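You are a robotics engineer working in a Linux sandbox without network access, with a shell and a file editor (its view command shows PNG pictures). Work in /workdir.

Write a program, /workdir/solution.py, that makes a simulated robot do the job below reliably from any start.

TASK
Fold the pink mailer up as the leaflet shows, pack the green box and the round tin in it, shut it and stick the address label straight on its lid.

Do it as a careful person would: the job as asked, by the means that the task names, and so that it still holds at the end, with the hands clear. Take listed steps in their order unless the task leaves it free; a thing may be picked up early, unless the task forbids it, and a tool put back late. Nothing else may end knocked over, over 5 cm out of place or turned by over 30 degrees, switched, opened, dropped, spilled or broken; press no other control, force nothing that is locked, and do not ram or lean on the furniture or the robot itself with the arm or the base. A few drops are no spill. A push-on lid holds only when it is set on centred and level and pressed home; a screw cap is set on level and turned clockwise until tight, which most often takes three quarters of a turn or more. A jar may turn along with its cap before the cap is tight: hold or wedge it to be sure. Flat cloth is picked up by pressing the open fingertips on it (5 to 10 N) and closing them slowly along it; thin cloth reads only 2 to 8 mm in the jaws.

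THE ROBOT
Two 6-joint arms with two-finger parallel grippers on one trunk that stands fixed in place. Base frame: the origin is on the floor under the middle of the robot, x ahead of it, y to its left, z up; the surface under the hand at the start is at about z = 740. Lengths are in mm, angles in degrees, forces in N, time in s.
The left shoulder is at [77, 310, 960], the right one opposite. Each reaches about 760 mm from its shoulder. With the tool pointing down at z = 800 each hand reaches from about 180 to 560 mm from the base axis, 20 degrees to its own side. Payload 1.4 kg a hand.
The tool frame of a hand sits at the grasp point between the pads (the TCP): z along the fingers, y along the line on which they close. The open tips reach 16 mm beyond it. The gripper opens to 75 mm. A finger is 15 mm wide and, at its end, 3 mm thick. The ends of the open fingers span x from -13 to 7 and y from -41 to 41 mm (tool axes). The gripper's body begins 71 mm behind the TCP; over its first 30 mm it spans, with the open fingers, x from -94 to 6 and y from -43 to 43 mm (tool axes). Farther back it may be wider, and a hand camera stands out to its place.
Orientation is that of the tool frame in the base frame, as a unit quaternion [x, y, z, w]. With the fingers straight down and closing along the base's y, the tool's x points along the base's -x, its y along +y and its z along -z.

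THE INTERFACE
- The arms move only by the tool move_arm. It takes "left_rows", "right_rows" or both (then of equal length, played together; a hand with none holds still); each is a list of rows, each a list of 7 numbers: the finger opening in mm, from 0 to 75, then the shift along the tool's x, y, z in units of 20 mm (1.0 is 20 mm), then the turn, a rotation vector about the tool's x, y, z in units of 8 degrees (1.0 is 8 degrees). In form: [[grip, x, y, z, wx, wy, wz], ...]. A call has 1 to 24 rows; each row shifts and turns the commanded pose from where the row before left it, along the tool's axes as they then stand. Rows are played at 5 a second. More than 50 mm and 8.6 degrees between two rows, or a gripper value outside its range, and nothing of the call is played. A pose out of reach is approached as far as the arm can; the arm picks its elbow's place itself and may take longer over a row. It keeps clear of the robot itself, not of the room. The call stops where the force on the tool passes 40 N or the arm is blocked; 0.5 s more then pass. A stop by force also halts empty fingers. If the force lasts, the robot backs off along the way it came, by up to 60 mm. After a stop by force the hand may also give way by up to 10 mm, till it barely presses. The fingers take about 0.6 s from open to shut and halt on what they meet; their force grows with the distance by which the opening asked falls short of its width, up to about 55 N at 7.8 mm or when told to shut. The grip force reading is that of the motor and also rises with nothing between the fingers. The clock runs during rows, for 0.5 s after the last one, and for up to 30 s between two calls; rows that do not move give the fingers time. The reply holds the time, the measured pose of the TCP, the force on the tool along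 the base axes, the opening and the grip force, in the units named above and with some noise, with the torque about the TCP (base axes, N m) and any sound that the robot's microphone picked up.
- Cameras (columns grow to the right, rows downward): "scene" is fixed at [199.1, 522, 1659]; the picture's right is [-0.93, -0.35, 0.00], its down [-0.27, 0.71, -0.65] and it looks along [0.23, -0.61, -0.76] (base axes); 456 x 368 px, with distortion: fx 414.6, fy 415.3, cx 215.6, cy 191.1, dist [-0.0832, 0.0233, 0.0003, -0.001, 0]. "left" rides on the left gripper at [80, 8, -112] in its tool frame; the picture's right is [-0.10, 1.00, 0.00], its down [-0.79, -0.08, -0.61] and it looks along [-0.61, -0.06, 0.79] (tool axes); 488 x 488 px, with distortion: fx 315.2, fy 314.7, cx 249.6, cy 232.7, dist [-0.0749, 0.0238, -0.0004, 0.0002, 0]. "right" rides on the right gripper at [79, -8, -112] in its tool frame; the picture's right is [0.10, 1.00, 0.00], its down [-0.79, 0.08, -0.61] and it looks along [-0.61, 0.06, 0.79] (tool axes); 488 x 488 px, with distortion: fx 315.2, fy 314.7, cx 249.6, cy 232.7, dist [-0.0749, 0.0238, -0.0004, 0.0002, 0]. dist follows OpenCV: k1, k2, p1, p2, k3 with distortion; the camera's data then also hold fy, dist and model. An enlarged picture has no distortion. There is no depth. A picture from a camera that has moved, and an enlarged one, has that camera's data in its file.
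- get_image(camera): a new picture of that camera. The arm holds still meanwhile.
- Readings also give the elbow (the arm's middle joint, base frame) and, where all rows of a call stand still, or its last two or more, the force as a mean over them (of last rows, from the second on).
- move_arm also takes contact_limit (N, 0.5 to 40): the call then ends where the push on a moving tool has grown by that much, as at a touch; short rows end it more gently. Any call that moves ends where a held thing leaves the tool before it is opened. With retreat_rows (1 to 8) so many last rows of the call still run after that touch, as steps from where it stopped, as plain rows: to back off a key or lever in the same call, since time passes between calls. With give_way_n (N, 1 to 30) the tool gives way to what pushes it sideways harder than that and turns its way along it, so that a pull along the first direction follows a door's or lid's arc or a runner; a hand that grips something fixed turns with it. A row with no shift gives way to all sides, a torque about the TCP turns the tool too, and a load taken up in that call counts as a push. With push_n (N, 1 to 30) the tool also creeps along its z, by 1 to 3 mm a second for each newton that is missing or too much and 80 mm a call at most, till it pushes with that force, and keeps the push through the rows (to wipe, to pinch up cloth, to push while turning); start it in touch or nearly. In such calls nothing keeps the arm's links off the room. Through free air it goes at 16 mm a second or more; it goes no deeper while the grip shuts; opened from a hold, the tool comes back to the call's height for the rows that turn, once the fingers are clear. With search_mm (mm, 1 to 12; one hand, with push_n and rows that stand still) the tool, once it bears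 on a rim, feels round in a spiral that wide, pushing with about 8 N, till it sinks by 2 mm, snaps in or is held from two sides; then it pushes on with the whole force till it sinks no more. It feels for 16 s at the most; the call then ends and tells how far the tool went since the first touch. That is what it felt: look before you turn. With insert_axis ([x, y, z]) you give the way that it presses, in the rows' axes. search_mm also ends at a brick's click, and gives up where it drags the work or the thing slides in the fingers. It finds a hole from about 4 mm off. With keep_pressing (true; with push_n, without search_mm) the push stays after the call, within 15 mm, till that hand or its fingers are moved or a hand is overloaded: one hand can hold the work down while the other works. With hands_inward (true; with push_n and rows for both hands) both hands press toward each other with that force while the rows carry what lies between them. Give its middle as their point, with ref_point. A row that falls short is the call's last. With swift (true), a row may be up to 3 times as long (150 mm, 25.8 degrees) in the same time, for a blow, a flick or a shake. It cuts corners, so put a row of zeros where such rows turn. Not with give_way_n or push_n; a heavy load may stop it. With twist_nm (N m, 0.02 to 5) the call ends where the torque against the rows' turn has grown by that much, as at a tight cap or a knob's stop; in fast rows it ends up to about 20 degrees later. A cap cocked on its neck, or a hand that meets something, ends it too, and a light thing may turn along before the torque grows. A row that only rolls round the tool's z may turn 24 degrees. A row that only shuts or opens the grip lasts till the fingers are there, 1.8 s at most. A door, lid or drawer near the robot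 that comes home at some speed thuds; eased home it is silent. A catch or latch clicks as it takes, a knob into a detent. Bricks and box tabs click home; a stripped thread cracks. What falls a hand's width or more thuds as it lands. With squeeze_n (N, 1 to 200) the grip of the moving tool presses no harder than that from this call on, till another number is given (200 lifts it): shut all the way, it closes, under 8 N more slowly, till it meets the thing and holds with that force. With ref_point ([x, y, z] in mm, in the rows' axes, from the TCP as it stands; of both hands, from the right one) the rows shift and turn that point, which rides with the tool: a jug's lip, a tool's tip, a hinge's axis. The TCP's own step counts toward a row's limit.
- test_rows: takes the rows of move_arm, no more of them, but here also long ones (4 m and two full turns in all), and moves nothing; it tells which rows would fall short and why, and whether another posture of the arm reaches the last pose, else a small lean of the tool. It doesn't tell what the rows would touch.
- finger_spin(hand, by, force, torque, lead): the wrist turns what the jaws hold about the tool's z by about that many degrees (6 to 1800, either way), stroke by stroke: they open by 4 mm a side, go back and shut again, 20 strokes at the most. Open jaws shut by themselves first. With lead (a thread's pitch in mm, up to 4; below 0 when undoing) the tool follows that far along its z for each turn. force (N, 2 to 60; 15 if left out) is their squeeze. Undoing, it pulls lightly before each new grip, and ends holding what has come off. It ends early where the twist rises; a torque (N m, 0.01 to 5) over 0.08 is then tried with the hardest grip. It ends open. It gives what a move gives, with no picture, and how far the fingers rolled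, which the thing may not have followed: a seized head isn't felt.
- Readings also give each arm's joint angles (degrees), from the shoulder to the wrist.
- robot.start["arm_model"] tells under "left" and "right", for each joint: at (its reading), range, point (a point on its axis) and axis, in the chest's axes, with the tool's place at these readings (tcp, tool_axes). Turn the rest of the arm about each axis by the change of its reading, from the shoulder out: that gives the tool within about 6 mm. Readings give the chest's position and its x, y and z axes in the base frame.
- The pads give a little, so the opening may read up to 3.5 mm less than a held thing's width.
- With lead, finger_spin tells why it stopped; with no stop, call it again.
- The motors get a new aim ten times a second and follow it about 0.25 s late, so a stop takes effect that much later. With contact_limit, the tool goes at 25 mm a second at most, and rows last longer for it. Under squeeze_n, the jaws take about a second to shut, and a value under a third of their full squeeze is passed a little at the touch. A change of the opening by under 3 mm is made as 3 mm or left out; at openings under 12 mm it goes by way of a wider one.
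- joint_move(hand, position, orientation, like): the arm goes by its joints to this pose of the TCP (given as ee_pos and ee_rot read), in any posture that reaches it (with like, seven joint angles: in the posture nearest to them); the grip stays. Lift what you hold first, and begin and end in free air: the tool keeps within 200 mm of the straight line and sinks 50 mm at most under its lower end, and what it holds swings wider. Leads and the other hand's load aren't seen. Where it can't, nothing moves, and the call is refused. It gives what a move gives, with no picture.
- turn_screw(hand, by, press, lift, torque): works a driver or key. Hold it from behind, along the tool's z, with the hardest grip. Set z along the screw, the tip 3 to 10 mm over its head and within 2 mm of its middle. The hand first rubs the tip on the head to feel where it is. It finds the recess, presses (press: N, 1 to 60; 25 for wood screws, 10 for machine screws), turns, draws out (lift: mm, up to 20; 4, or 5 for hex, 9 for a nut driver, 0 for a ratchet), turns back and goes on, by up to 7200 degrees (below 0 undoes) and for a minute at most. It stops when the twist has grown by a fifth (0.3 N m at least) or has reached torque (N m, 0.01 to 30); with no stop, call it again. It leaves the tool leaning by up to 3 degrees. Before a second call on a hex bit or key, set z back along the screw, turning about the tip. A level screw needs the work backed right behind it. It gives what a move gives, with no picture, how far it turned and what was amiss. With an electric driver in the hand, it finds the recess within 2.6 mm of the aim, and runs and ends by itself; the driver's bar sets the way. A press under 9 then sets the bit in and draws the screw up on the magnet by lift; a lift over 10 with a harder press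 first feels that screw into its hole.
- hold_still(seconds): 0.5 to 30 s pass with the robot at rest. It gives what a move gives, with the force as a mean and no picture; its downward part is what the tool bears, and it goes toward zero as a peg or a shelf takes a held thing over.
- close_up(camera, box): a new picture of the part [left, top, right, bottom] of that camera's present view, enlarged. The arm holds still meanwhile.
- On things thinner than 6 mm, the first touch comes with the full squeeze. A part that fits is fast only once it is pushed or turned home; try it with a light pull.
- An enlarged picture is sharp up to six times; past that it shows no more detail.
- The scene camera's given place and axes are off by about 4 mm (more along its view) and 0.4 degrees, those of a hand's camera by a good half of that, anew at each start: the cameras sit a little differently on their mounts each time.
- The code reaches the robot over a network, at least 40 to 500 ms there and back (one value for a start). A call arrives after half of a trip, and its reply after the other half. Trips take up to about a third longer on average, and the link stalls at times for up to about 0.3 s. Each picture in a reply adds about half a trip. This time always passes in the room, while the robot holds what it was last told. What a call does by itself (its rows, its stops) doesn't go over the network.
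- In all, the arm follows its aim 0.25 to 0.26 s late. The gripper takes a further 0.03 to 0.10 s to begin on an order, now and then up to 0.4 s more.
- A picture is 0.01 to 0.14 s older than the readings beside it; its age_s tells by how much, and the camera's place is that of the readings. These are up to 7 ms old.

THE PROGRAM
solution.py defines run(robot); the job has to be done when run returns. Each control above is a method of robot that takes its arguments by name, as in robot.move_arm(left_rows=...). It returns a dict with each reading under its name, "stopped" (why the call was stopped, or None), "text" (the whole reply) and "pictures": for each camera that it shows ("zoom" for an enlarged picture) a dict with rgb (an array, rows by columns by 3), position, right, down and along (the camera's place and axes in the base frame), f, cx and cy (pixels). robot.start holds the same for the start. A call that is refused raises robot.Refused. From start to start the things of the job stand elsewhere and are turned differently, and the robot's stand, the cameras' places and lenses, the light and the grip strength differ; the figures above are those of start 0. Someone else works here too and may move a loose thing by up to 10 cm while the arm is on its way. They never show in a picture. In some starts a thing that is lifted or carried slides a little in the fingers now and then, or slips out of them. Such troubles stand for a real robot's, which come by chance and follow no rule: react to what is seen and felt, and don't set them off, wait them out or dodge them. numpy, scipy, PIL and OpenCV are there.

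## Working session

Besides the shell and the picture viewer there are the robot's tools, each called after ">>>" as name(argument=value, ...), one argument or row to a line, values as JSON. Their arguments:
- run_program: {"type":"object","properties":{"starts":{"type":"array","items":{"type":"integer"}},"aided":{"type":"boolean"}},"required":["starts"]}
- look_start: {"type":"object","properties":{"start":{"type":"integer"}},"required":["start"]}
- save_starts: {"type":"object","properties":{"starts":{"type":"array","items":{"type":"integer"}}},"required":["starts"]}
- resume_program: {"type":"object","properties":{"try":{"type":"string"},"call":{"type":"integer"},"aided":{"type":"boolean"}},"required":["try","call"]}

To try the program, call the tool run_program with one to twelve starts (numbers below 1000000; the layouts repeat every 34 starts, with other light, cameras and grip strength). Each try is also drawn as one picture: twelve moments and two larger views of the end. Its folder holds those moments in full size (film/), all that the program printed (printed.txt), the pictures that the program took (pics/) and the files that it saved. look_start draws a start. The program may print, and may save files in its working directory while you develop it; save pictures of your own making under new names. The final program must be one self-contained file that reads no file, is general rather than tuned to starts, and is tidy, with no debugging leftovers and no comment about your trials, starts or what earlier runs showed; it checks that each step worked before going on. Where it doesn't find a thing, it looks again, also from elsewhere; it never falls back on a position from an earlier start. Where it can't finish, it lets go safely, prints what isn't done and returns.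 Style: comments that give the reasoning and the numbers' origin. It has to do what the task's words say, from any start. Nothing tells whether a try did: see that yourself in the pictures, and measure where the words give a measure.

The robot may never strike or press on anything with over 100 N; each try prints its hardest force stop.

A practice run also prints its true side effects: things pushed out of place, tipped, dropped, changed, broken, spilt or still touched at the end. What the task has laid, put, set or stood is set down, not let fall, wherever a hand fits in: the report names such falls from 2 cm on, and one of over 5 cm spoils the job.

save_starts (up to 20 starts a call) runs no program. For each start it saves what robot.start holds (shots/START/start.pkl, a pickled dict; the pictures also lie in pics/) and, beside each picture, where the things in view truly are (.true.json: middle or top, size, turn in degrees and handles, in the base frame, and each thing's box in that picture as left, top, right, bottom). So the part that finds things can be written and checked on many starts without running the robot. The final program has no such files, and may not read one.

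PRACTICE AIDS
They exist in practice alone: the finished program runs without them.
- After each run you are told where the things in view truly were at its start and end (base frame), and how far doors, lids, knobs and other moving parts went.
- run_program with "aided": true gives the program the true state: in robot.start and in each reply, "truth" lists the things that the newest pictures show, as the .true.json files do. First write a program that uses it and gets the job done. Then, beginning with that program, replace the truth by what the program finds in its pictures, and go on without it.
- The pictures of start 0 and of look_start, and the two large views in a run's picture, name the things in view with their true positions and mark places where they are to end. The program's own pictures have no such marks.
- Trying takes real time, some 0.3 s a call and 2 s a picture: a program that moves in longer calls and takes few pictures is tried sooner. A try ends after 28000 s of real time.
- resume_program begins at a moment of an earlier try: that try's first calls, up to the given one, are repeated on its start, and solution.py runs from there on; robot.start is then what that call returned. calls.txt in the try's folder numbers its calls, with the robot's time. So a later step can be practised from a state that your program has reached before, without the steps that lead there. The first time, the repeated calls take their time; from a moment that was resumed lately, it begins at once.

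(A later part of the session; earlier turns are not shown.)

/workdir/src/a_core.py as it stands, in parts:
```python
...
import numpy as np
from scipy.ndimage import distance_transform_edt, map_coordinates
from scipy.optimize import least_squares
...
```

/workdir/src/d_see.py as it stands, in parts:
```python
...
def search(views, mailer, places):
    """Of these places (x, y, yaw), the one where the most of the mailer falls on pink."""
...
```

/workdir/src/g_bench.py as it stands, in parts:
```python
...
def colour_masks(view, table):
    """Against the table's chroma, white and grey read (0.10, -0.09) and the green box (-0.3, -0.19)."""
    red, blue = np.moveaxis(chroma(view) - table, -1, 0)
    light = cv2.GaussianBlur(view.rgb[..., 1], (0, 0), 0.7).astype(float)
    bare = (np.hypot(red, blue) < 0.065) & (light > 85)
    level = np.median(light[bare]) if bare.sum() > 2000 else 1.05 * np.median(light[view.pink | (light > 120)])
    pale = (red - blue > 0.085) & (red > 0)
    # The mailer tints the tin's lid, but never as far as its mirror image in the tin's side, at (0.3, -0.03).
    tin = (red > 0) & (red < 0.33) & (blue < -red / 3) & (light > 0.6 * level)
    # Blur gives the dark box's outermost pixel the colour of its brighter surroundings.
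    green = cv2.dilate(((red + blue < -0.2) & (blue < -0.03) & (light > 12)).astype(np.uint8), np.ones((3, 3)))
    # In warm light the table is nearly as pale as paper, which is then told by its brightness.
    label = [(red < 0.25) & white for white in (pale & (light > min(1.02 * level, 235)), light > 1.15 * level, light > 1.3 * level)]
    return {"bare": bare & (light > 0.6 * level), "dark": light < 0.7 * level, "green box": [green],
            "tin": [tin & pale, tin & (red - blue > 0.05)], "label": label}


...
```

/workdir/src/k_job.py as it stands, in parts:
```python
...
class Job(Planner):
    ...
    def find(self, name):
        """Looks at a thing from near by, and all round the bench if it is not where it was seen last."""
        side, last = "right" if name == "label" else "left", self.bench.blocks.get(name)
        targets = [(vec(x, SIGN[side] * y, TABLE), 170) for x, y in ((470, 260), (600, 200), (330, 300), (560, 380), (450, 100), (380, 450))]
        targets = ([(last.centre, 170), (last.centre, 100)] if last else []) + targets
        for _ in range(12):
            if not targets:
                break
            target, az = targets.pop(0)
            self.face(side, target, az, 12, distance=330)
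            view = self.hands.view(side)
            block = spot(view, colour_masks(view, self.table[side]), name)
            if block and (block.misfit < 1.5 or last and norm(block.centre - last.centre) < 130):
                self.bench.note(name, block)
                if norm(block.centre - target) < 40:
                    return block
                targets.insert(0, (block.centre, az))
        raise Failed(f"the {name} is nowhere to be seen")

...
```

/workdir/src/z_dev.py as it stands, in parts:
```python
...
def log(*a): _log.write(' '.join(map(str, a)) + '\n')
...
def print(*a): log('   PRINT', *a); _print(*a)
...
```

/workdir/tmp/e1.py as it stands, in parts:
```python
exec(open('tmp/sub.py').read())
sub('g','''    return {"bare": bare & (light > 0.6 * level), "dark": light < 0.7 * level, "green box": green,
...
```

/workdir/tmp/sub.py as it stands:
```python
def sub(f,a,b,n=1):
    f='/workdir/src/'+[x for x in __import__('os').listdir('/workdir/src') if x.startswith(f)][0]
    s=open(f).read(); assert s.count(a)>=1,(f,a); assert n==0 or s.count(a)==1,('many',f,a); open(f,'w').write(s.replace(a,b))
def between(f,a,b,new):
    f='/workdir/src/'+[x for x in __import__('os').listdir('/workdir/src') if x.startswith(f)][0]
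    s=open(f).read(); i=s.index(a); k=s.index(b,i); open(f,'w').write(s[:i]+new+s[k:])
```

```bash
cd /workdir; cat src/c_model.py; sed -n 75,214p src/d_see.py
```

```text
# ---------------------------------------------------------------------------- the mailer
# Its own axes: u runs towards the lid, v to the left, z up, from the table under the base's middle.

CARD = 2.8  # thickness of the board


class Panel:
    """A convex piece of the flat blank, hinged to its parent along a line through `hinge`."""

    def __init__(self, parent, hinge, out, outline):
        self.parent, self.hinge, self.out = parent, vec(*hinge, CARD / 2), vec(*out, 0)
        self.axis = cross(self.out, UP)
        corners = np.c_[outline, np.full(len(outline), CARD / 2)]
        if cross(corners, np.roll(corners, -1, 0))[:, 2].sum() < 0:
            corners = corners[::-1]
        sides = np.roll(corners, -1, 0) - corners
        self.corners, self.normals = corners, unit(cross(sides, UP))
        self.offsets = (corners * self.normals).sum(1)
        steps = [(k, (np.arange(n) + 0.5) / n) for k, n in enumerate(np.round(norm(sides) / 6).astype(int)) if n]
        self.rim = np.vstack([corners[k] + np.outer(f, sides[k]) for k, f in steps])
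        self.rim_normals = np.vstack([np.tile(self.normals[k], (len(f), 1)) for k, f in steps])
        face = grid(np.arange(-108, 270, 18), np.arange(-207, 210, 18), [CARD / 2])
        self.face = face[self.beside(face) < -2]

    def beside(self, points):
        """How far points of the flat blank lie outside this panel."""
        return (points @ self.normals.T - self.offsets).max(-1)


def blank():
    """The panels, measured on pictures of the flat blank."""
    def both(half):
        return half + [(u, -v) for u, v in half[::-1]]

    rounding = [(250 + 18.5 * cosd(a), 54 + 18.5 * sind(a)) for a in np.linspace(90, 0, 5)]
    panels = {
        "base": Panel(None, (0, 0), (1, 0), both([(-54, 88.3), (54, 88.3)])),
        "front": Panel("base", (-54, 0), (-1, 0), both([(-111.5, 85.3), (-54, 85.3)])),
        "back": Panel("base", (54, 0), (1, 0), both([(54, 85.3), (111.8, 85.3)])),
        "lid": Panel("back", (112, 0), (1, 0), both([(112, 77.5), (216, 77.5)])),
        "tuck": Panel("lid", (216, 0), (1, 0), both([(216, 72.5)] + rounding)),
    }
    ear = [(57, 85.3), (57, 131), (61, 135), (94.5, 135), (108.5, 110.3), (110.3, 85.3)]
    wing = [(114, 77.5), (119, 92), (126, 102), (136, 110.5), (159, 126), (193, 126), (209, 77.5)]
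    for side, s in SIGN.items():
        for name, parent, crease, outline in (
                ("front ear", "front", 85, [(-u, v) for u, v in ear]),
                ("back ear", "back", 85, ear),
                ("wing", "lid", 77, wing),
                ("outer", "base", 88.3, [(-55.5, 88.3), (-55.5, 146.3), (55.5, 146.3), (55.5, 88.3)]),
                ("top", side + " outer", 146.3, [(-51.2, 146.3), (-51, 153.1), (51, 153.1), (51.2, 146.3)]),
                ("inner", side + " top", 153.1, [(-51, 153.1), (-48.4, 209.4), (48.4, 209.4), (51, 153.1)])):
            panels[f"{side} {name}"] = Panel(parent, (0, s * crease), (0, s), [(u, s * v) for u, v in outline])
    for name, panel in panels.items():
        # A rim point is on a cut edge unless the panel's parent or child goes on from there.
        kin = [p for n, p in panels.items() if n == panel.parent or p.parent == name]
        panel.cut = np.min([p.beside(panel.rim + panel.rim_normals) for p in kin], 0) > 0
        panel.line = [name] + (panels[panel.parent].line if panel.parent else [])
    return panels


def padded(kind):
    """The panels' corners, normals or offsets in one array; those with fewer corners repeat some."""
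    return np.array([getattr(panel, kind)[np.arange(12).clip(0, len(panel.corners) - 1)] for panel in PANELS.values()])


PANELS = blank()
CORNERS, NORMALS, OFFSETS = (padded(kind) for kind in ("corners", "normals", "offsets"))
RIM, RIM_NORMALS, CUT = (np.concatenate([getattr(panel, kind) for panel in PANELS.values()]) for kind in ("rim", "rim_normals", "cut"))
OWNER = np.repeat(np.arange(len(PANELS)), [len(panel.rim) for panel in PANELS.values()])


class Mailer:
    """Where the mailer's base lies, and how far each crease is folded (degrees from flat)."""

    def __init__(self, origin, R, folds=None):
        self.origin, self.R = np.array(origin, float), R
        self.folds = {name: 0.0 for name in PANELS} | (folds or {})
        self.yaw = atand(R[1, 0], R[0, 0])
        # For each panel (R, t), which take a point of the flat blank to where it now is.
        self.frames = {}
        creases = turn([panel.axis * self.folds[name] for name, panel in PANELS.items()])
        for (name, panel), crease in zip(PANELS.items(), creases):
            Q, t = self.frames.get(panel.parent, (R, self.origin))
            self.frames[name] = Q @ crease, t + (Q - Q @ crease) @ panel.hinge
        self.turns, self.shifts = (np.array(part) for part in zip(*self.frames.values()))

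    def folded(self, folds):
        return Mailer(self.origin, self.R, self.folds | folds)

    def placed(self, x, y, yaw):
        return Mailer((x, y, TABLE), rz(yaw), self.folds)

    @property
    def place(self):
        return vec(*self.origin[:2], self.yaw)

    def at(self, *point):
        return self.origin + self.R @ point

    def spot(self, name, u, v):
        """Where this point of the flat blank now is."""
        R, t = self.frames[name]
        return R @ [u, v, CARD / 2] + t

    def points(self, kind):
        """All the panels' rim or face points."""
        return np.vstack([getattr(PANELS[name], kind) @ R.T + t for name, (R, t) in self.frames.items()])

    def gap(self, spheres):
        gaps = []
        for name, (R, t) in self.frames.items():
            p = (spheres[..., :3] - t) @ R
            gaps.append(np.hypot(np.maximum(PANELS[name].beside(p), 0), p[..., 2] - CARD / 2) - spheres[..., 3])
        return np.min(gaps, 0).min(-1) - CARD / 2

    def hits(self, eye, points):
        """For each panel and point: how far before the point the ray from the eye meets the panel
        (below 0: behind the point; NaN: it misses)."""
        start, way = (eye - self.shifts)[:, None] @ self.turns, (points - eye) @ self.turns
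        share = (CARD / 2 + np.sign(start[..., 2]) * CARD / 2 - start[..., 2]) / (way[..., 2] + 1e-9)
        inside = (NORMALS @ inverse(start + share[..., None] * way) < OFFSETS[..., None]).all(1) & (share > 0)
        return np.where(inside, (1 - share) * norm(points - eye), np.nan)

    def edges(self, eye):
        """Where pink ends, seen from the eye: along the silhouette, and on both sides of a cut edge,
        whose flutes are cream. Gives points, ways out of the pink, and each one's panel number."""
        R = self.turns[OWNER]
        rim, out, face = apply(R, RIM) + self.shifts[OWNER], apply(R, RIM_NORMALS), R[..., 2]
        sight = unit(eye - rim)
        facing = (face * sight).sum(1)
        near = rim + face * np.sign(facing)[:, None] * CARD / 2
        far = 2 * rim - near
        across = unit(cross(cross(face, out), sight))
        across *= np.sign((across * out).sum(1))[:, None]
        others = np.arange(len(PANELS))[:, None] != OWNER
        shown = ~((self.hits(eye, near) > 2) & others).any(0) & (np.abs(facing) > np.where(CUT, 0.2, 0.02))
        cream = CUT & ((out * sight).sum(1) > 0.45)
        beyond = np.where(others, self.hits(eye, np.where(cream[:, None], far, near) + 2.5 * across), np.nan)
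        backed, covered = np.isfinite(beyond).any(0), (beyond > -2.5).any(0)
        first, second = shown & (cream | ~backed) & ~covered, shown & cream & backed & ~covered
        return np.vstack([near[first], far[second]]), np.vstack([across[first], -across[second]]), np.r_[OWNER[first], OWNER[second]]
            ways = -unit(np.stack([cv2.Sobel(soft, -1, *d)[pixels[:, 1], pixels[:, 0]] for d in ((1, 0), (0, 1))], -1))
            steps = np.arange(-2.5, 3.6, 0.5)
            profile = sample(self.tint, pixels[:, None] + steps[:, None] * ways[:, None])
            fall = profile[:, :-2] - profile[:, 2:]
            weight = np.maximum(fall - 0.5 * fall.max(1, keepdims=True), 1e-6)
            points = pixels + (weight @ steps[1:-1] / weight.sum(1))[:, None] * ways
            self.border = np.vstack([points, [-1e3, -1e3]]), np.vstack([ways, [1, 0]])
        return self.border

    def agreement(self, mailer):
        """How well this state of the mailer explains the picture, counted in edge points that are found;
        30 pixels of its outline filled with pink count for as much."""
        shape = np.zeros(self.votes.shape, np.int8)
        for corners in self.project(CORNERS @ inverse(mailer.turns) + mailer.shifts[:, None]):
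            cv2.fillConvexPoly(shape, np.round(corners * 4).astype(np.int32), 1, shift=2)
        if self.tree is None:
            self.tree = cKDTree(np.hstack(self.contour()) * [1, 1, 4, 4])
        points, ways, _ = mailer.edges(self.eye)
        pixels = self.project(points)
        far = self.tree.query(np.c_[pixels, 4 * unit(self.project(points + ways) - pixels)], distance_upper_bound=9)[0]
        seen = self.within(pixels) & ~pick(self.dark, pixels) & (pick(self.votes, pixels) | (far < 3) != 0)
        return (shape * self.votes).sum() / 30 + (1.4 * np.exp(-(far[seen] / 4) ** 2) - 0.4).sum()


def search(views, mailer, places):
    """Of these places (x, y, yaw), the one where the most of the mailer falls on pink."""
    local = (mailer.points("face") - mailer.origin) @ mailer.R
    points = local @ inverse(rz(places[:, 2])) + np.c_[places[:, :2], np.full(len(places), mailer.origin[2])][:, None]
    score = np.zeros(len(places))
    for view in views:
        score += pick(np.where(view.votes < 0, -2, view.votes), view.project(points)).sum(1)  # a miss counts double
    return mailer.placed(*places[score.argmax()])


def around(place, reach, step, swing, turn_step):
    shifts = np.arange(-reach, reach + 0.1, step)
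    return place + grid(shifts, shifts, np.arange(-swing, swing + 0.1, turn_step))


def fit(views, guess, loose=None, free=(8, 8, 0.3, 0.1, 0.1, 4), gates=(12, 9, 6, 4, 3, 2, 1.5)):
    """Moves the model until its edges lie on those in the pictures. `free` is how far the guess may
    be off (shift, then turn, along x, y, z), `loose` the same for named creases; edges are matched
    within the gates (mm). The result has `support`, the share of its visible edges that was found,
    `found`, their number, and `doubt`, the covariance of the pose and those creases."""
    loose = loose or {}
    prior = 1 / np.r_[free, list(loose.values())] ** 2
    moves = np.array([[name in panel.line for name in loose] for panel in PANELS.values()]).reshape(len(PANELS), -1)
    x, mailer = np.zeros(len(prior)), guess
    for gate in gates:
        normal, pull, misses, owners = np.diag(prior), -prior * x, [], []
        for view in views:
            points, ways, owner = mailer.edges(view.eye)
            keep = view.sees(points)
            points, ways, owner = points[keep], ways[keep], owner[keep]
            pixels = view.project(points)
            step = view.project(points + ways) - pixels
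            scale, (border, border_ways) = norm(step), view.contour()
            # Nearest in place and direction: a quarter turn counts like twice the gate.
            weight = 1.4 * gate * (np.median(scale) if len(scale) else 1)
            far, nearest = cKDTree(np.c_[border, weight * border_ways]).query(np.c_[pixels, weight * unit(step)])
            slope = np.stack([((view.project(points + d) - pixels) * border_ways[nearest]).sum(1) for d in np.eye(3)], -1)
            slope = np.maximum((slope * ways).sum(1), 0.3 * scale)
            miss = ((border[nearest] - pixels) * border_ways[nearest]).sum(1) / slope
            miss = np.where(far < 1.6 * gate * scale + 1.5, miss, 99)
            columns = [ways, np.radians(cross(points - mailer.origin, ways))]
            for k, name in enumerate(loose):
                R, t = mailer.frames[name]
                lever = cross(points - R @ PANELS[name].hinge - t, ways) @ (R @ PANELS[name].axis)
                columns.append(np.radians(lever * moves[owner, k])[:, None])
            J = np.hstack(columns)
            trust = np.maximum(1 - (miss / (1.6 * gate)) ** 2, 0) ** 2 / (0.7 + gate / 4) ** 2
            normal, pull = normal + (J.T * trust) @ J, pull + J.T @ (trust * miss)
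            misses.append(miss)
            owners.append(owner)
        x = x + np.linalg.solve(normal, pull)
        mailer = Mailer(guess.origin + x[:3], turn(x[3:6]) @ guess.R,
                        guess.folds | {name: guess.folds[name] + d for name, d in zip(loose, x[6:])})
    found, owners = np.abs(np.concatenate(misses)) < 1.6, np.concatenate(owners)
    mailer.found, mailer.support, mailer.doubt = found.sum(), found.sum() / max(len(found), 1), np.linalg.inv(normal)
    mailer.confirmed = {name for k, name in enumerate(PANELS) if found[owners == k].sum() >= max(5, 0.6 * (owners == k).sum())}
    return mailer


RANGES = {"back": (0, 110, 6), "lid": (-18, 100, 6), "tuck": (-10, 125, 10), "front": (0, 110, 7), "ear": (-50, 115, 10),
          "wing": (-20, 115, 10), "outer": (0, 90, 8), "top": (0, 90, 12), "inner": (0, 100, 12)}
SIDE_STATES = ((0, 0, 0), (20, 0, 0), (44, 24, 0), (44, 50, 0), (48, 52, 63), (68, 54, 70), (84, 56, 76))


def refold(views, mailer, confirmed, gains):
    """Tries each crease whose panel was not found where expected at all angles it may have. A change
    must be worth so many edge points as `gains` tells, so a panel that does not show is left as it is."""
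    def agreement(state):
        return sum(view.agreement(state) for view in views)

    def attempt(name, changes):
        nonlocal mailer, best
        score, state = max(((agreement(state), state) for state in map(mailer.folded, changes)), key=lambda pair: pair[0])
        if score > best + gains[name]:
            mailer, best = state, score

    best = agreement(mailer)
    for side in SIDES:
        names = [f"{side} {name}" for name in ("outer", "top", "inner")]
        if gains.get(names[2], np.inf) < np.inf and names[2] not in confirmed:
            attempt(names[0], [dict(zip(names, state)) for state in SIDE_STATES])
    if gains.get("tuck", np.inf) < np.inf and "lid" in gains and "tuck" not in confirmed:
        attempt("tuck", [{"lid": lid, "tuck": tuck} for lid, tuck in grid(np.arange(0, 91, 9), np.arange(0, 101, 20))])
    for name, gain in gains.items():
        if gain < np.inf and (name.replace("top", "inner") not in confirmed or name == "back" and "lid" not in confirmed):
            first, last, step = RANGES[name.split()[-1]]
            attempt(name, [{name: angle} for angle in range(first, last + 1, step)])
            if name == "back":  # the wall alone, the lid keeping its direction
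                attempt(name, [{"back": mailer.folds["back"] + d, "lid": mailer.folds["lid"] - d} for d in range(-30, 31, 6)])
    return mailer


def recognise(views, expected, tilt, gains):
    """The state of the mailer that explains the views best. The search starts close round the
    expected one, and widens to a hand's breadth and more while too few edges are found.
    Only the creases named in `gains` may have changed."""
    def refine(guess, gates):
        loose = {name: 3 if name in ("lid", "tuck") else 6 for name in gains}
        return fit(views, guess, loose, (10, 10, tilt, tilt, tilt, 4), gates)

    results = []
    for places in (around(expected.place, 24, 6, 6, 3), expected.place[None], around(expected.place, 64, 8, 16, 4),
                   around(expected.place, 144, 12, 36, 6)):
        guess = search(views, expected, places)
        state = refine(guess, (9, 6, 4, 3, 2))
        for _ in range(3):
            # What was not found goes back to its expected angle, lest it stay on an edge that is not its own.
            kept = state.folded({name: guess.folds[name] for name in PANELS if not any(name in PANELS[k].line for k in state.confirmed)})
            guess = refold(views, kept, state.confirmed, gains)
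            state = refine(guess, (6, 4, 3, 2, 1.5) if guess is not kept else (2, 1.5))
            if guess is kept:
                break
        results.append((sum(view.agreement(state) for view in views), len(results), state))
        if len(results) > 1 and max(results)[2].support > 0.75:
            break
    return max(results)[2]
```

```bash
cd /workdir; cat > tmp/e2.py <<'E'
exec(open('tmp/sub.py').read())
sub('a','from scipy.ndimage import distance_transform_edt,','from scipy.ndimage import binary_fill_holes, distance_transform_edt,')
sub('g','''    label = [(red < 0.25) & white for white in (pale & (light > min(1.02 * level, 235)), light > 1.15 * level, light > 1.3 * level)]
''','''    label = [pale & (red < 0.25) & (light > min(1.02 * level, 235))]
    label += [binary_fill_holes((red < 0.25) & (light > share * level)) for share in (1.12, 1.3)]
''')
sub('k','''            if block and (block.misfit < 1.5 or last and''','''            if block and (block.misfit < 1.5 and block.range < 520 or last and''')
E
python3 tmp/e2.py; python3 - <<'E'
import re,glob
for r in sorted(glob.glob('/workdir/runs/109_*')):
    L=open(r+'/log.txt').read().split('\n')
    marks=[(i,float(l.split()[1]),l.split()[3]) for i,l in enumerate(L) if '=====' in l and l.startswith('#')]
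    print(r[-3:],' '.join(f"{a[2][2:]}:{b[1]-a[1]:.0f}" for a,b in zip(marks,marks[1:])))
    for l in L:
        if 'PRINT' in l or '! travel' in l or 'refused' in l: print('      ',l[:130].strip())
E
```

```text
340 0:92 1:69 2:58 3:64 4:34 5:166 6:55 7:39 8:73 9:25 10:52 11:39 12:19 13:26 14:40 15:36
346 0:85 1:63 2:52 3:59 4:27 5:41 6:45 7:26 8:30 9:23 10:48 11:34 12:16 13:24 14:36 15:34
349 0:104 1:62 2:55 3:83 4:32 5:140 6:49 7:28 8:28 9:35 10:47 11:34 12:16 13:24
       PRINT packing the tin: stopped in row 5 (left hand): the force on the tool passed its limit at 40 N (the readings are from afte
       PRINT laying the label on: the label is nowhere to be seen
       PRINT laying the label on: the label is nowhere to be seen
       PRINT laying the label on: the label is nowhere to be seen
       PRINT FAILED laying the label on
359 0:108
       PRINT FAILED raising the front wall
365 0:85 1:62 2:51 3:59 4:32 5:45 6:44 7:28 8:28 9:22 10:46 11:35 12:16 13:24 14:34 15:33
369 0:107 1:81 2:67 3:75 4:36 5:76 6:59 7:37 8:39 9:32 10:62 11:48 12:21 13:31 14:47 15:39
370 0:110 1:64 2:52 3:61 4:33 5:42 6:46 7:26 8:29 9:25 10:49 11:36 12:17 13:25 14:73 15:34
372 0:252 1:66 2:62 3:64 4:29 5:44 6:54 7:28 8:30 9:27 10:51 11:38 12:17 13:25 14:37 15:35
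       PRINT raising the back wall: the blank's edge slips out of the jaws
381 0:170 1:64 2:57 3:61 4:87 5:89 6:52 7:29 8:32 9:24 10:49 11:36 12:16 13:24 14:49 15:34
       PRINT laying the label on: stopped in row 2 (right hand): the force on the tool passed its limit at 40 N (the readings are from
385 0:86 1:62 2:57 3:59 4:30 5:45 6:50 7:30 8:29 9:24 10:47 11:36 12:16 13:24 14:36 15:34
386 0:85 1:63 2:52 3:60 4:32 5:85 6:51 7:29 8:31 9:22 10:49 11:34 12:16 13:26 14:51 15:34
390 0:100 1:63 2:55 3:59 4:27 5:42 6:44 7:25 8:29 9:24 10:46 11:34 12:16 13:24 14:36 15:34
```

```bash
cd /workdir; cat tmp/lg.sh; for n in 340 349; do echo == $n; sed -n '/===== ck5/,/===== ck6/p' runs/109_start$n/log.txt | grep -v "travel/travel\|PLAN\|let_go\|clear_wing\|hold_front\|carry/" | sed -e 's/ r \[[^]]*\]//' -e 's/_run_code\///' -e 's/roll_side\///' -e 's/  */ /g' | cut -c1-175; done
```

```text
#!/bin/bash
# usage: lg.sh run fromRegex toRegex
cd /workdir; for d in runs/$1; do echo "== $d"; sed -n "/${2:-SURVEY}/,/${3:-ZZZZ}/p" $d/log.txt | grep -av 'travel/travel\|SURVEY' | sed -E 's/^(#[0-9]+) [0-9.]+ [a-z_]+\//\1 /; s/^(#[0-9]+) [0-9.]+ /\1 /; s/ \?[A-Za-z,]*//; s/([0-9])\.([] ])/\1\2/g; s/ [LR][a-z]*=-?[0-2] / /g; s/ [LR][a-z]*=-?[0-2] / /g; s/ [LR][a-z]*=-?[0-2]$//; s/ +/ /g; s/\[ /[/g; s/-0([] ])/0\1/g; s/the right //; s/\(the readings.*//' | cut -c1-${W:-150}; done
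== 340
#228 383.5 ===== ck5 @226 rolling the right wall
#233 LOOK l sup 0.83 err [ 2. -0. -0.] {} moved [-2. -1. 0.] true [392.8 -46. 10.4] tilt 0 F=87 tuck=-1 Lfe=90 Lbe=95 Rfe=92 Rbe=96 Ro=42 Rt=26 Ri=1 Rw=14 ?B,lid,Lo,Lt,Li | 0.
#235 396.9 hold_lid L4 at [106.6 61. 113.9] d [ 0.5 -1. 1. ] F [-3.6 2.6 0.7] w 59.7 
#236 398.2 hold_lid L3 at [ 74.4 61.6 120.6] d [-0.5 -0.4 1. ] F [ 2.4 -0.4 1.1] w 2.1 g 55 
#237 399.7 roll_side L3 at [ 72.7 63.3 118. ] d [-2.1 1.3 -1.6] F [-5.9 2.4 6.5] w 2.1 g 55 
#246 LOOK r sup 0.78 err [ 3. -0. 1.] {} moved [12. 4. 2.] true [406.8 -42.1 12.4] tilt 0 F=86 B=75 lid=6 tuck=-1 Lfe=90 Lbe=95 Lw=-1 Rw=10 ?Rfe,Rbe,Ro,Rt,Ri | 0.7s
#248 423.1 roll_side R15 at [-26.1 -68.7 66.8] d [-6.1 2. 2.6] F [-0.3 -5.1 1.4] w 46.9 
#249 424.2 roll_side L2 at [ 51.8 64.6 120.8] d [ 2. 2.6 -0.5] F [ 5. -2.9 8.7] w 2.1 g 55 
#250 426.7 roll_side R9 at [-10.6 -84.5 30.8] d [ 9.4 -10.5 16.8] F [-4.7 -3.5 9.2] w 32.5 
#251 428.5 roll_side R5 at [-24.2 -67.7 92.2] d [ -4.2 1.6 -10.3] F [ 1.8 -0.7 -2.1] w 44.1 
#257 LOOK r sup 0.85 err [2. 1. 0.] {} moved [-3. 6. 2.] true [406.9 -36.1 15.4] tilt 0 B=82 lid=1 tuck=-1 Lfe=90 Lbe=95 Rt=49 Ri=33 Rw=12 ?F,Li,Rfe,Rbe,Ro | 0.9s
#264 448.6 carry L2 at [-55. 48.6 36.6] d [ 0.2 3.6 -0.8] F [-1.1 0.1 7.8] w 2.7 g 55 
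#268 LOOK l sup 0.81 err [ 2. -2. 0.] {} moved [2. 5. 0.] true [393.9 -33. 12.4] tilt 0 F=87 lid=1 tuck=-1 Lfe=90 Rfe=89 Rbe=89 Ro=49 Rt=49 Ri=33 Rw=12 ?B,Lbe,Lo,Lt,Li | 0.3s
#270 458.5 hold_lid L4 at [ 78.8 60.3 120.1] d [-1.6 -1.7 0.1] F [-4.1 3.7 0.3] w 61.4 
#271 459.8 hold_lid L3 at [ 74.6 60.8 120.1] d [-0.2 -1.2 0.6] F [-1.8 0.5 0.1] w 2.1 g 55 
#272 461.2 roll_side L3 at [ 73.2 61.2 117.7] d [-1.6 -0.8 -1.9] F [ 5.7 -1.1 7.7] w 2.1 g 55 
#277 LOOK r sup 0.83 err [ 3. -0. 0.] {} moved [-1. 3. -0.] true [394.9 -32. 12.4] tilt 0 F=87 B=80 lid=1 Lfe=90 Lbe=95 Rw=12 ?Rfe,Rbe,Ro,Rt,Ri | 0.6s
#279 472.9 roll_side R15 at [-26.1 -69.8 63.2] d [-6.1 1. -1. ] F [-0.9 -3.8 0.5] w 47.3 
#280 474.3 roll_side L3 at [ 49.9 62.9 120.3] d [ 0.1 0.9 -1. ] F [ 3.2 -1.6 6.8] w 2.1 g 55 
#281 476.8 roll_side R9 at [-13.1 -84. 27.9] d [ 6.9 -10. 13.9] F [-3.5 -5.2 11.2] w 32.5 
#282 479.0 roll_side R5 at [-17.7 -69.2 105.1] d [2.3 0.1 2.6] F [-1. -0.3 0.1] w 44.6 
#288 LOOK r sup 0.84 err [ 2. 1. -0.] {} moved [-5. 5. 3.] true [393. -27. 15.4] tilt 0 B=82 lid=1 Lfe=90 Lbe=95 Rt=49 Ri=42 Rw=13 ?F,Li,Rfe,Rbe,Ro | 2.2s
#296 LOOK l sup 0.76 err [ 2. -1. 0.] {Rt: 8} moved [2. 0. 0.] true [397. -25. 15.4] tilt 0 F=87 lid=1 Lfe=90 Rfe=89 Rbe=89 Ro=50 Rt=49 Ri=42 Rw=13 ?B,Lbe,Lo,Lt,Li | 0.3s
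#298 505.0 hold_lid L4 at [ 78.1 60. 120.7] d [-0.4 -2. 0.5] F [-6.1 4.1 0.4] w 59.9 
#299 506.3 hold_lid L3 at [ 75.4 60.9 120.2] d [ 0.6 -1.1 0.6] F [-2.5 -0.3 0.5] w 2.1 g 55 
#300 507.7 roll_side L3 at [ 72.3 62. 117.1] d [-2.5 -0. -2.5] F [ 0.3 -0.6 8.4] w 2.1 g 55 
#309 LOOK r sup 0.86 err [ 2. 1. -0.] {} moved [-6. 2. 2.] true [393. -24. 17.4] tilt 0 F=87 B=72 lid=8 tuck=-1 Lfe=90 Lbe=95 Rbe=89 Rw=-15 ?Li,Rfe,Ro,Rt,Ri | 0.7s
#311 531.3 roll_side R15 at [-27.5 -71.3 63.7] d [-7.5 -0.5 -0.5] F [ 1.5 -3.2 -0.6] w 46.9 
#312 532.8 roll_side L4 at [ 50.1 63.3 120.6] d [ 0.3 1.3 -0.7] F [ 2.1 -1.5 7.2] w 2.1 g 55 
#313 535.4 roll_side R9 at [-17.7 -74.2 18.3] d [ 2.3 -0.2 4.3] F [-0.7 0.7 2.4] w 32.1 
#314 536.9 roll_side R4 at [-16.8 -84.7 18. ] d [0.2 0.3 2. ] F [-2.3 0.2 0.1] w 8.4 g 55 
#315 538.0 seat_tabs/seat_tabs R2 at [-18.5 -83. 25.9] d [-1.5 2. -2.1] F [ 2.2 1.1 -4.8] w 22.4 
#316 540.2 seat_tabs/seat_tabs R4 at [-18.1 -84. 28. ] d [-1.1 1. 0. ] F [0.7 0.9 0.7] w 9.1 
 ! heard: click, click
#317 542.4 seat_tabs/seat_tabs R7 at [-20.1 -84.8 22.8] d [-3.1 0.2 1.8] F [ 0.3 1.8 13.7] w 9.3 
 ! the right forearm leant on something, up to 5 N
#318 544.9 roll_side R9 at [-23.3 -87.1 90.6] d [-0.3 -2.1 0.6] F [ 1.8 -0.2 -1.8] w 26.2 
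#322 LOOK r sup 0.83 err [2. 1. 1.] {} moved [-3. 1. 0.] true [392. -22. 17.4] tilt 0 B=88 lid=1 tuck=-1 Lfe=90 Lbe=95 Rt=80 Rw=-15 ?F,Rfe,Rbe,Ro,Ri | 0.2s
#322 549.2 ===== ck6 @320 bending the left flap
== 349
#260 393.8 ===== ck5 @258 rolling the right wall
#264 400.8 carry L2 at [-58.6 47.4 34.5] d [-3.3 2.4 -2.9] F [-2.9 1.9 5.6] w 2.4 g 56 
#268 LOOK l sup 0.89 err [ 1. -1. 0.] {} moved [-1. 2. -0.] true [374.5 39.2 -7.2] tilt 0 F=88 tuck=1 Lfe=93 Lw=1 Rfe=90 Rbe=93 Ro=42 Rt=22 Ri=1 Rw=13 ?B,lid,Lbe,Lo,Lt,Li | 0.
#270 409.9 hold_lid L4 at [101.9 61. 113.2] d [-2.2 -1. -0.4] F [8.7 0.9 0. ] w 59.8 
#271 411.1 hold_lid L3 at [ 77.6 62.1 121.8] d [2.8 0.1 2.2] F [0.2 0.4 0.5] w 2.1 g 56 
#272 412.2 roll_side L3 at [ 74.8 64.2 117.9] d [-0.1 2.2 -1.7] F [-3.6 -0. 6.9] w 2.1 g 56 
#277 LOOK r sup 0.88 err [1. 1. 0.] {} moved [-0. 1. -0.] true [375.5 39.2 -7.2] tilt 0 F=88 B=79 tuck=1 Lfe=92 Lbe=86 Lw=1 Rw=13 ?Rfe,Rbe,Ro,Rt,Ri | 0.7s
#279 423.0 roll_side R15 at [-20. -69.7 69.6] d [-0. 1.1 5.4] F [-1. -6.2 3. ] w 47.2 
#280 424.2 roll_side L3 at [ 53.8 63.2 119.8] d [ 4. 1.2 -1.5] F [6.6 1.6 8.6] w 2.1 g 56 
#281 426.5 roll_side R9 at [-10.5 -83.3 29.7] d [ 9.5 -9.3 15.7] F [-3.5 -5.3 7.9] w 32.2 
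#282 428.1 roll_side R5 at [-22.9 -66.2 96.4] d [-2.9 3.1 -6.1] F [-0.3 1. -2.3] w 44.1 
#288 LOOK r sup 0.89 err [1. 1. 1.] {} moved [-0. 7. 3.] true [376.6 47.2 -4.2] tilt 0 B=82 lid=1 tuck=1 Lfe=92 Lbe=86 Lw=-1 Rt=46 Ri=38 Rw=12 ?F,Li,Rfe,Rbe,Ro | 2.0s
#295 446.6 carry L2 at [-54.5 49.4 35.8] d [ 0.7 4.4 -1.6] F [ 0.3 -0.2 5.4] w 2.4 g 56 
#299 LOOK l sup 0.86 err [ 2. -1. -0.] {} moved [ 2. -0. 0.] true [375.5 37.2 -6.2] tilt 0 F=87 tuck=1 Lfe=92 Lw=-1 Rfe=89 Rbe=89 Ro=49 Rt=46 Ri=38 Rw=12 ?B,lid,Lbe,Lo,Lt,Li |
#301 456.2 hold_lid L4 at [ 81.2 61.8 117.8] d [-0.9 -0.2 -1.9] F [-7.1 -1.3 1.1] w 59.8 
#302 457.4 hold_lid L3 at [ 75.3 61.4 118.7] d [ 0.5 -0.6 -0.9] F [-2.8 -0.5 -0.6] w 2.1 g 56 
#303 458.5 roll_side L3 at [ 73.8 62.8 117.1] d [-1. 0.8 -2.5] F [-6.9 -2.7 5.7] w 2.1 g 56 
#308 LOOK r sup 0.86 err [1. 1. 0.] {} moved [-2. 2. 0.] true [375.5 38.2 -6.2] tilt 0 F=87 B=79 lid=1 tuck=1 Lfe=92 Lbe=86 Lw=-1 Rw=12 ?Rfe,Rbe,Ro,Rt,Ri | 0.8s
#310 469.4 roll_side R15 at [-23.2 -70.3 63.7] d [-3.2 0.5 -0.5] F [-0.8 -4. -1.1] w 47.2 
#311 470.6 roll_side L3 at [ 51.4 62.3 120.5] d [ 1.6 0.3 -0.9] F [ 5.2 -2.2 5.7] w 2.1 g 56 
#312 473.1 roll_side R9 at [-11.5 -83.5 29.1] d [ 8.5 -9.5 15.1] F [-4.5 -6.5 11.9] w 33.2 
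#313 474.7 roll_side R5 at [-18.2 -70.3 102.6] d [ 1.8 -0.9 0. ] F [ 2. 2.5 -1. ] w 44.1 
#319 LOOK r sup 0.87 err [1. 2. 0.] {} moved [0. 7. 3.] true [376.6 46.2 -3.2] tilt 0 B=82 lid=1 tuck=1 Lfe=92 Lbe=86 Lw=-1 Ri=49 Rw=11 ?F,Rfe,Rbe,Ro,Rt | 1.9s
#326 493.8 carry L2 at [-55.4 47.4 35.8] d [-0.1 2.4 -1.6] F [ 2.4 -0.2 7.9] w 2.4 g 55 
#330 LOOK l sup 0.89 err [ 2. -1. -1.] {Rt: 6} moved [ 2. -1. 1.] true [371.5 36.2 -5.2] tilt 0 F=88 tuck=1 Lfe=92 Rfe=89 Rbe=89 Ro=50 Rt=46 Ri=48 Rw=11 ?B,lid,Lbe,Lo,Lt,Li | 
#332 502.9 hold_lid L4 at [ 79.3 60.8 118.8] d [-2.3 -1.2 -1. ] F [1.1 0.8 2.2] w 60.9 
#333 504.1 hold_lid L3 at [ 74.5 62.6 119.1] d [-0.3 0.6 -0.4] F [-3.3 0.4 0.5] w 2.1 g 56 
#334 505.3 roll_side L3 at [ 73.2 62.9 116.7] d [-1.6 0.9 -2.9] F [0.5 0.3 8.5] w 2.1 g 56 
#339 LOOK r sup 0.87 err [1. 1. 0.] {} moved [-2. 2. -0.] true [371.5 37.2 -6.2] tilt 0 F=88 B=79 tuck=1 Lfe=92 Lbe=86 Rw=11 ?Rfe,Rbe,Ro,Rt,Ri | 0.8s
#341 515.4 roll_side R15 at [-22.5 -70.2 65.7] d [-2.5 0.6 1.5] F [ 0.4 -4.3 -2.1] w 47.2 
#342 516.7 roll_side L3 at [ 52. 62.8 119.7] d [ 2.1 0.8 -1.6] F [ 5.6 -0.4 6.5] w 2.1 g 56 
 ! stopped in row 9 (right hand): the held thing left the tool; the commanded pose is now the measured one
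#343 519.5 roll_side R9 at [ -9.1 -82. 28. ] d [10.9 -8. 14. ] F [-2.7 -2.8 1.3] w 33.2 stopped in row 9 (right hand): the held thing left the tool; the commanded pose is now 
#344 520.6 roll_side L3 at [ 55.7 69.4 119.1] d [ 5.9 7.4 -2.2] F [-3.7 1.3 9. ] w 2.1 g 56 
#344 520.6 roll_side R1 at [-18. -68.4 18.9] d [2. 5.6 4.9] F [0.3 0.7 1. ] w 33.2 
#345 522.0 roll_side R4 at [-17.7 -79. 18.1] d [-0.7 6. 2.1] F [-1.8 0.7 0.6] w 8.8 g 50 
#346 523.0 seat_tabs/seat_tabs R2 at [-17.2 -82.6 29.9] d [-0.2 2.4 1.9] F [ 1.7 1.8 -1.2] w 21.7 
#347 524.6 seat_tabs/seat_tabs R4 at [-16.7 -79. 31.7] d [0.3 6. 3.7] F [ 2.4 3.7 -0.7] w 9.4 
 ! heard: click, click
#348 527.1 seat_tabs/seat_tabs R7 at [-18.9 -80. 25.4] d [-1.9 5. 4.4] F [-0.7 1. 15.3] w 9.1 
#349 529.4 roll_side R9 at [-23.5 -85.3 91.9] d [-0.5 -0.3 1.9] F [ 0.3 -1.3 -2.7] w 26.2 
#354 LOOK r sup 0.88 err [-0. 1. 0.] {} moved [ 0. 3. -0.] true [372.5 41.2 -6.2] tilt 0 B=90 lid=1 tuck=1 Lfe=92 Lbe=86 Lw=-1 Rt=80 Rw=13 ?F,Rfe,Rbe,Ro,Ri | 0.2s
#354 534.2 ===== ck6 @352 bending the left flap
```

```bash
cd /workdir; python3 - <<'E'
import re,glob
for r in sorted(glob.glob('/workdir/runs/10[6-9]_*')):
    try: T=open(r+'/log.txt').read()
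    except: continue
    for ck,w in (('5','Rw'),('7','Lw')):
        m=re.search(r'===== ck%s .*?(=====|\Z)'%ck,T,re.S)
        if not m: continue
        out=[];last=None
        for l in m[0].split('\n'):
            if 'LOOK' in l:
                t=l.split('true')[1] if 'true' in l else l
                g=lambda k:(re.search(r' %s=(-?\d+)'%k,t) or [0,'?' if re.search(r'[?,]%s\b'%k,t) else '0'])[1]
                last=f"w{g(w)}/l{g('lid')}"; e=re.search(w+r': (-?\d+)',l)
                if e: last+=f'(e{e[1]})'
            if 'clear_wing' in l and (not out or out[-1][0]!='C'): out.append(f'C[{last}]')
            k=re.search(r'roll_side [RL]9 at \[[^]]*\] d \[([^]]*)\]',l)
            if k and (not out or not out[-1].startswith('ok')):
                d=[float(x) for x in k[1].split()]; n=sum(x*x for x in d)**.5
                out.append(('ok' if n<13 else 'STUCK')+f':{last}:{n:.0f}')
        if ck=='5' or len(out)>1 or not out or 'STUCK' in out[0]: print(r[-12:],ck,' '.join(out))
E
sed -n '/^#237 /,/^#246 /p;/^#300 /,/^#309 /p' runs/109_start340/log.txt | sed -e 's/_run_code\///' -e 's/roll_side\///' -e 's/  */ /g' | cut -c1-175
```

```text
106_start306 5 STUCK:w28/l0:19 STUCK:w21/l1:15 STUCK:w28/l1:17
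106_start308 5 ok:w-1/l0:8
106_start310 5 ok:w0/l1:7
106_start312 5 ok:w-1/l2:3
106_start315 5 ok:w20/l1:11
106_start316 5 ok:w-1/l1:12
106_start321 5 ok:w0/l0(e5):10
106_start325 5 ok:w-1/l1:6
106_start333 5 
106_start336 5 ok:w0/l0:7
106_start339 5 
108_start348 5 ok:w0/l1:7
108_start351 5 ok:w-1/l1:7
108_start352 5 ok:w0/l1:11
108_start353 5 ok:w0/l1:6
108_start356 5 ok:w-1/l1:7
108_start358 5 ok:w-1/l1:6
108_start360 5 ok:w1/l1:6
108_start361 5 ok:w0/l0:7
108_start362 5 ok:w0/l1:8
108_start363 5 ok:w1/l0:7
108_start364 5 ok:w-1/l1:8
109_start340 5 C[w14/l?] STUCK:w10/l6:22 STUCK:w12/l1:18 C[w13/l1] ok:w-15/l8:5
109_start346 5 ok:w-1/l2:8
109_start349 5 STUCK:w13/l0:21 STUCK:w12/l1:20 STUCK:w11/l0:19 ok:w11/l0:2
109_start365 5 ok:w-1/l3:6
109_start369 5 ok:w-1/l1:8
109_start370 5 ok:w-3/l2:8
109_start372 5 ok:w0/l1:10
109_start381 5 STUCK:w12/l0:14 ok:w9/l1:13
109_start385 5 ok:w0/l1:7
109_start386 5 STUCK:w-1/l1:17 ok:w-1/l2:12
109_start390 5 ok:w0/l1:9
#237 399.7 roll_side L3 at [ 72.7 63.3 118. ] d [-2.1 1.3 -1.6] r [ 0.4 0.5 -0. ] F [-5.9 2.4 6.5] w 2.1 g 55 
#238 401.2 travel/travel R4 at [ 29.5 -150.9 180.8] d [ 0.1 -2.2 0.3] r [-0.1 0. -0.3] F [-8.9 1.2 -2.7] w 0.0 
#239 404.6 clear_wing R13 at [ 99.2 -110.6 106.3] d [-19.8 5.4 -1.7] r [0.3 3.5 3.4] F [-19.7 -0. -1.3] w 0.0 
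#241 411.1 clear_wing R10 at [ 59.4 -148.4 181. ] d [0.3 1.4 0.5] r [ 0.4 -0.3 0.1] F [-1.3 -0.3 -1. ] w 0.0 
#242 413.7 travel/travel R9 at [-114.1 -48.3 236. ] d [-0.5 0.3 -0.3] r [-0.1 -0. -0.2] F [4.4 1.5 2.4] 
#244 416.0 travel/travel R6 at [ -75.9 -153. 232.6] d [-0.1 0.2 1.5] r [ 0. -0.1 0.3] F [ 1. -0.1 0.2] 
#246 LOOK r sup 0.78 err [ 3. -0. 1.] {} moved [12. 4. 2.] true [406.8 -42.1 12.4] tilt 0 F=86 B=75 lid=6 tuck=-1 Lfe=90 Lbe=95 Lw=-1 Rw=10 ?Rfe,Rbe,Ro,Rt,Ri | 0.7s
#300 507.7 roll_side L3 at [ 72.3 62. 117.1] d [-2.5 -0. -2.5] r [ 0.6 0.2 -0.3] F [ 0.3 -0.6 8.4] w 2.1 g 55 
#301 509.3 travel/travel R4 at [ 30.6 -149.6 179.7] d [ 0.6 -0.8 -0.8] r [ 0.1 -0.1 -0.2] F [-11.2 0.3 -3.6] w 0.0 
#302 512.7 clear_wing R13 at [ 139.5 -113. 128.7] d [20.5 3. 20.7] r [ -1.6 -10. 10.1] F [ 0.3 -0.9 3.8] w 0.0 
#304 519.2 clear_wing R10 at [ 63.8 -150.2 188.3] d [ 4.8 -0.4 7.8] r [-0.2 -1.7 0.2] F [0.7 0. 1.1] w 0.0 
#305 521.8 travel/travel R9 at [-115.7 -49.5 234.3] d [-2. -0.9 -1.9] r [-0.3 0.7 0. ] F [6.5 0.8 3.3] 
#307 524.2 travel/travel R6 at [ -76.9 -152.4 228.1] d [-1.1 0.9 -3.1] r [0.1 0.9 0. ] F [-6.6 1.2 -3.4] 
#309 LOOK r sup 0.86 err [ 2. 1. -0.] {} moved [-6. 2. 2.] true [393. -24. 17.4] tilt 0 F=87 B=72 lid=8 tuck=-1 Lfe=90 Lbe=95 Rbe=89 Rw=-15 ?Li,Rfe,Ro,Rt,Ri | 0.7s
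```

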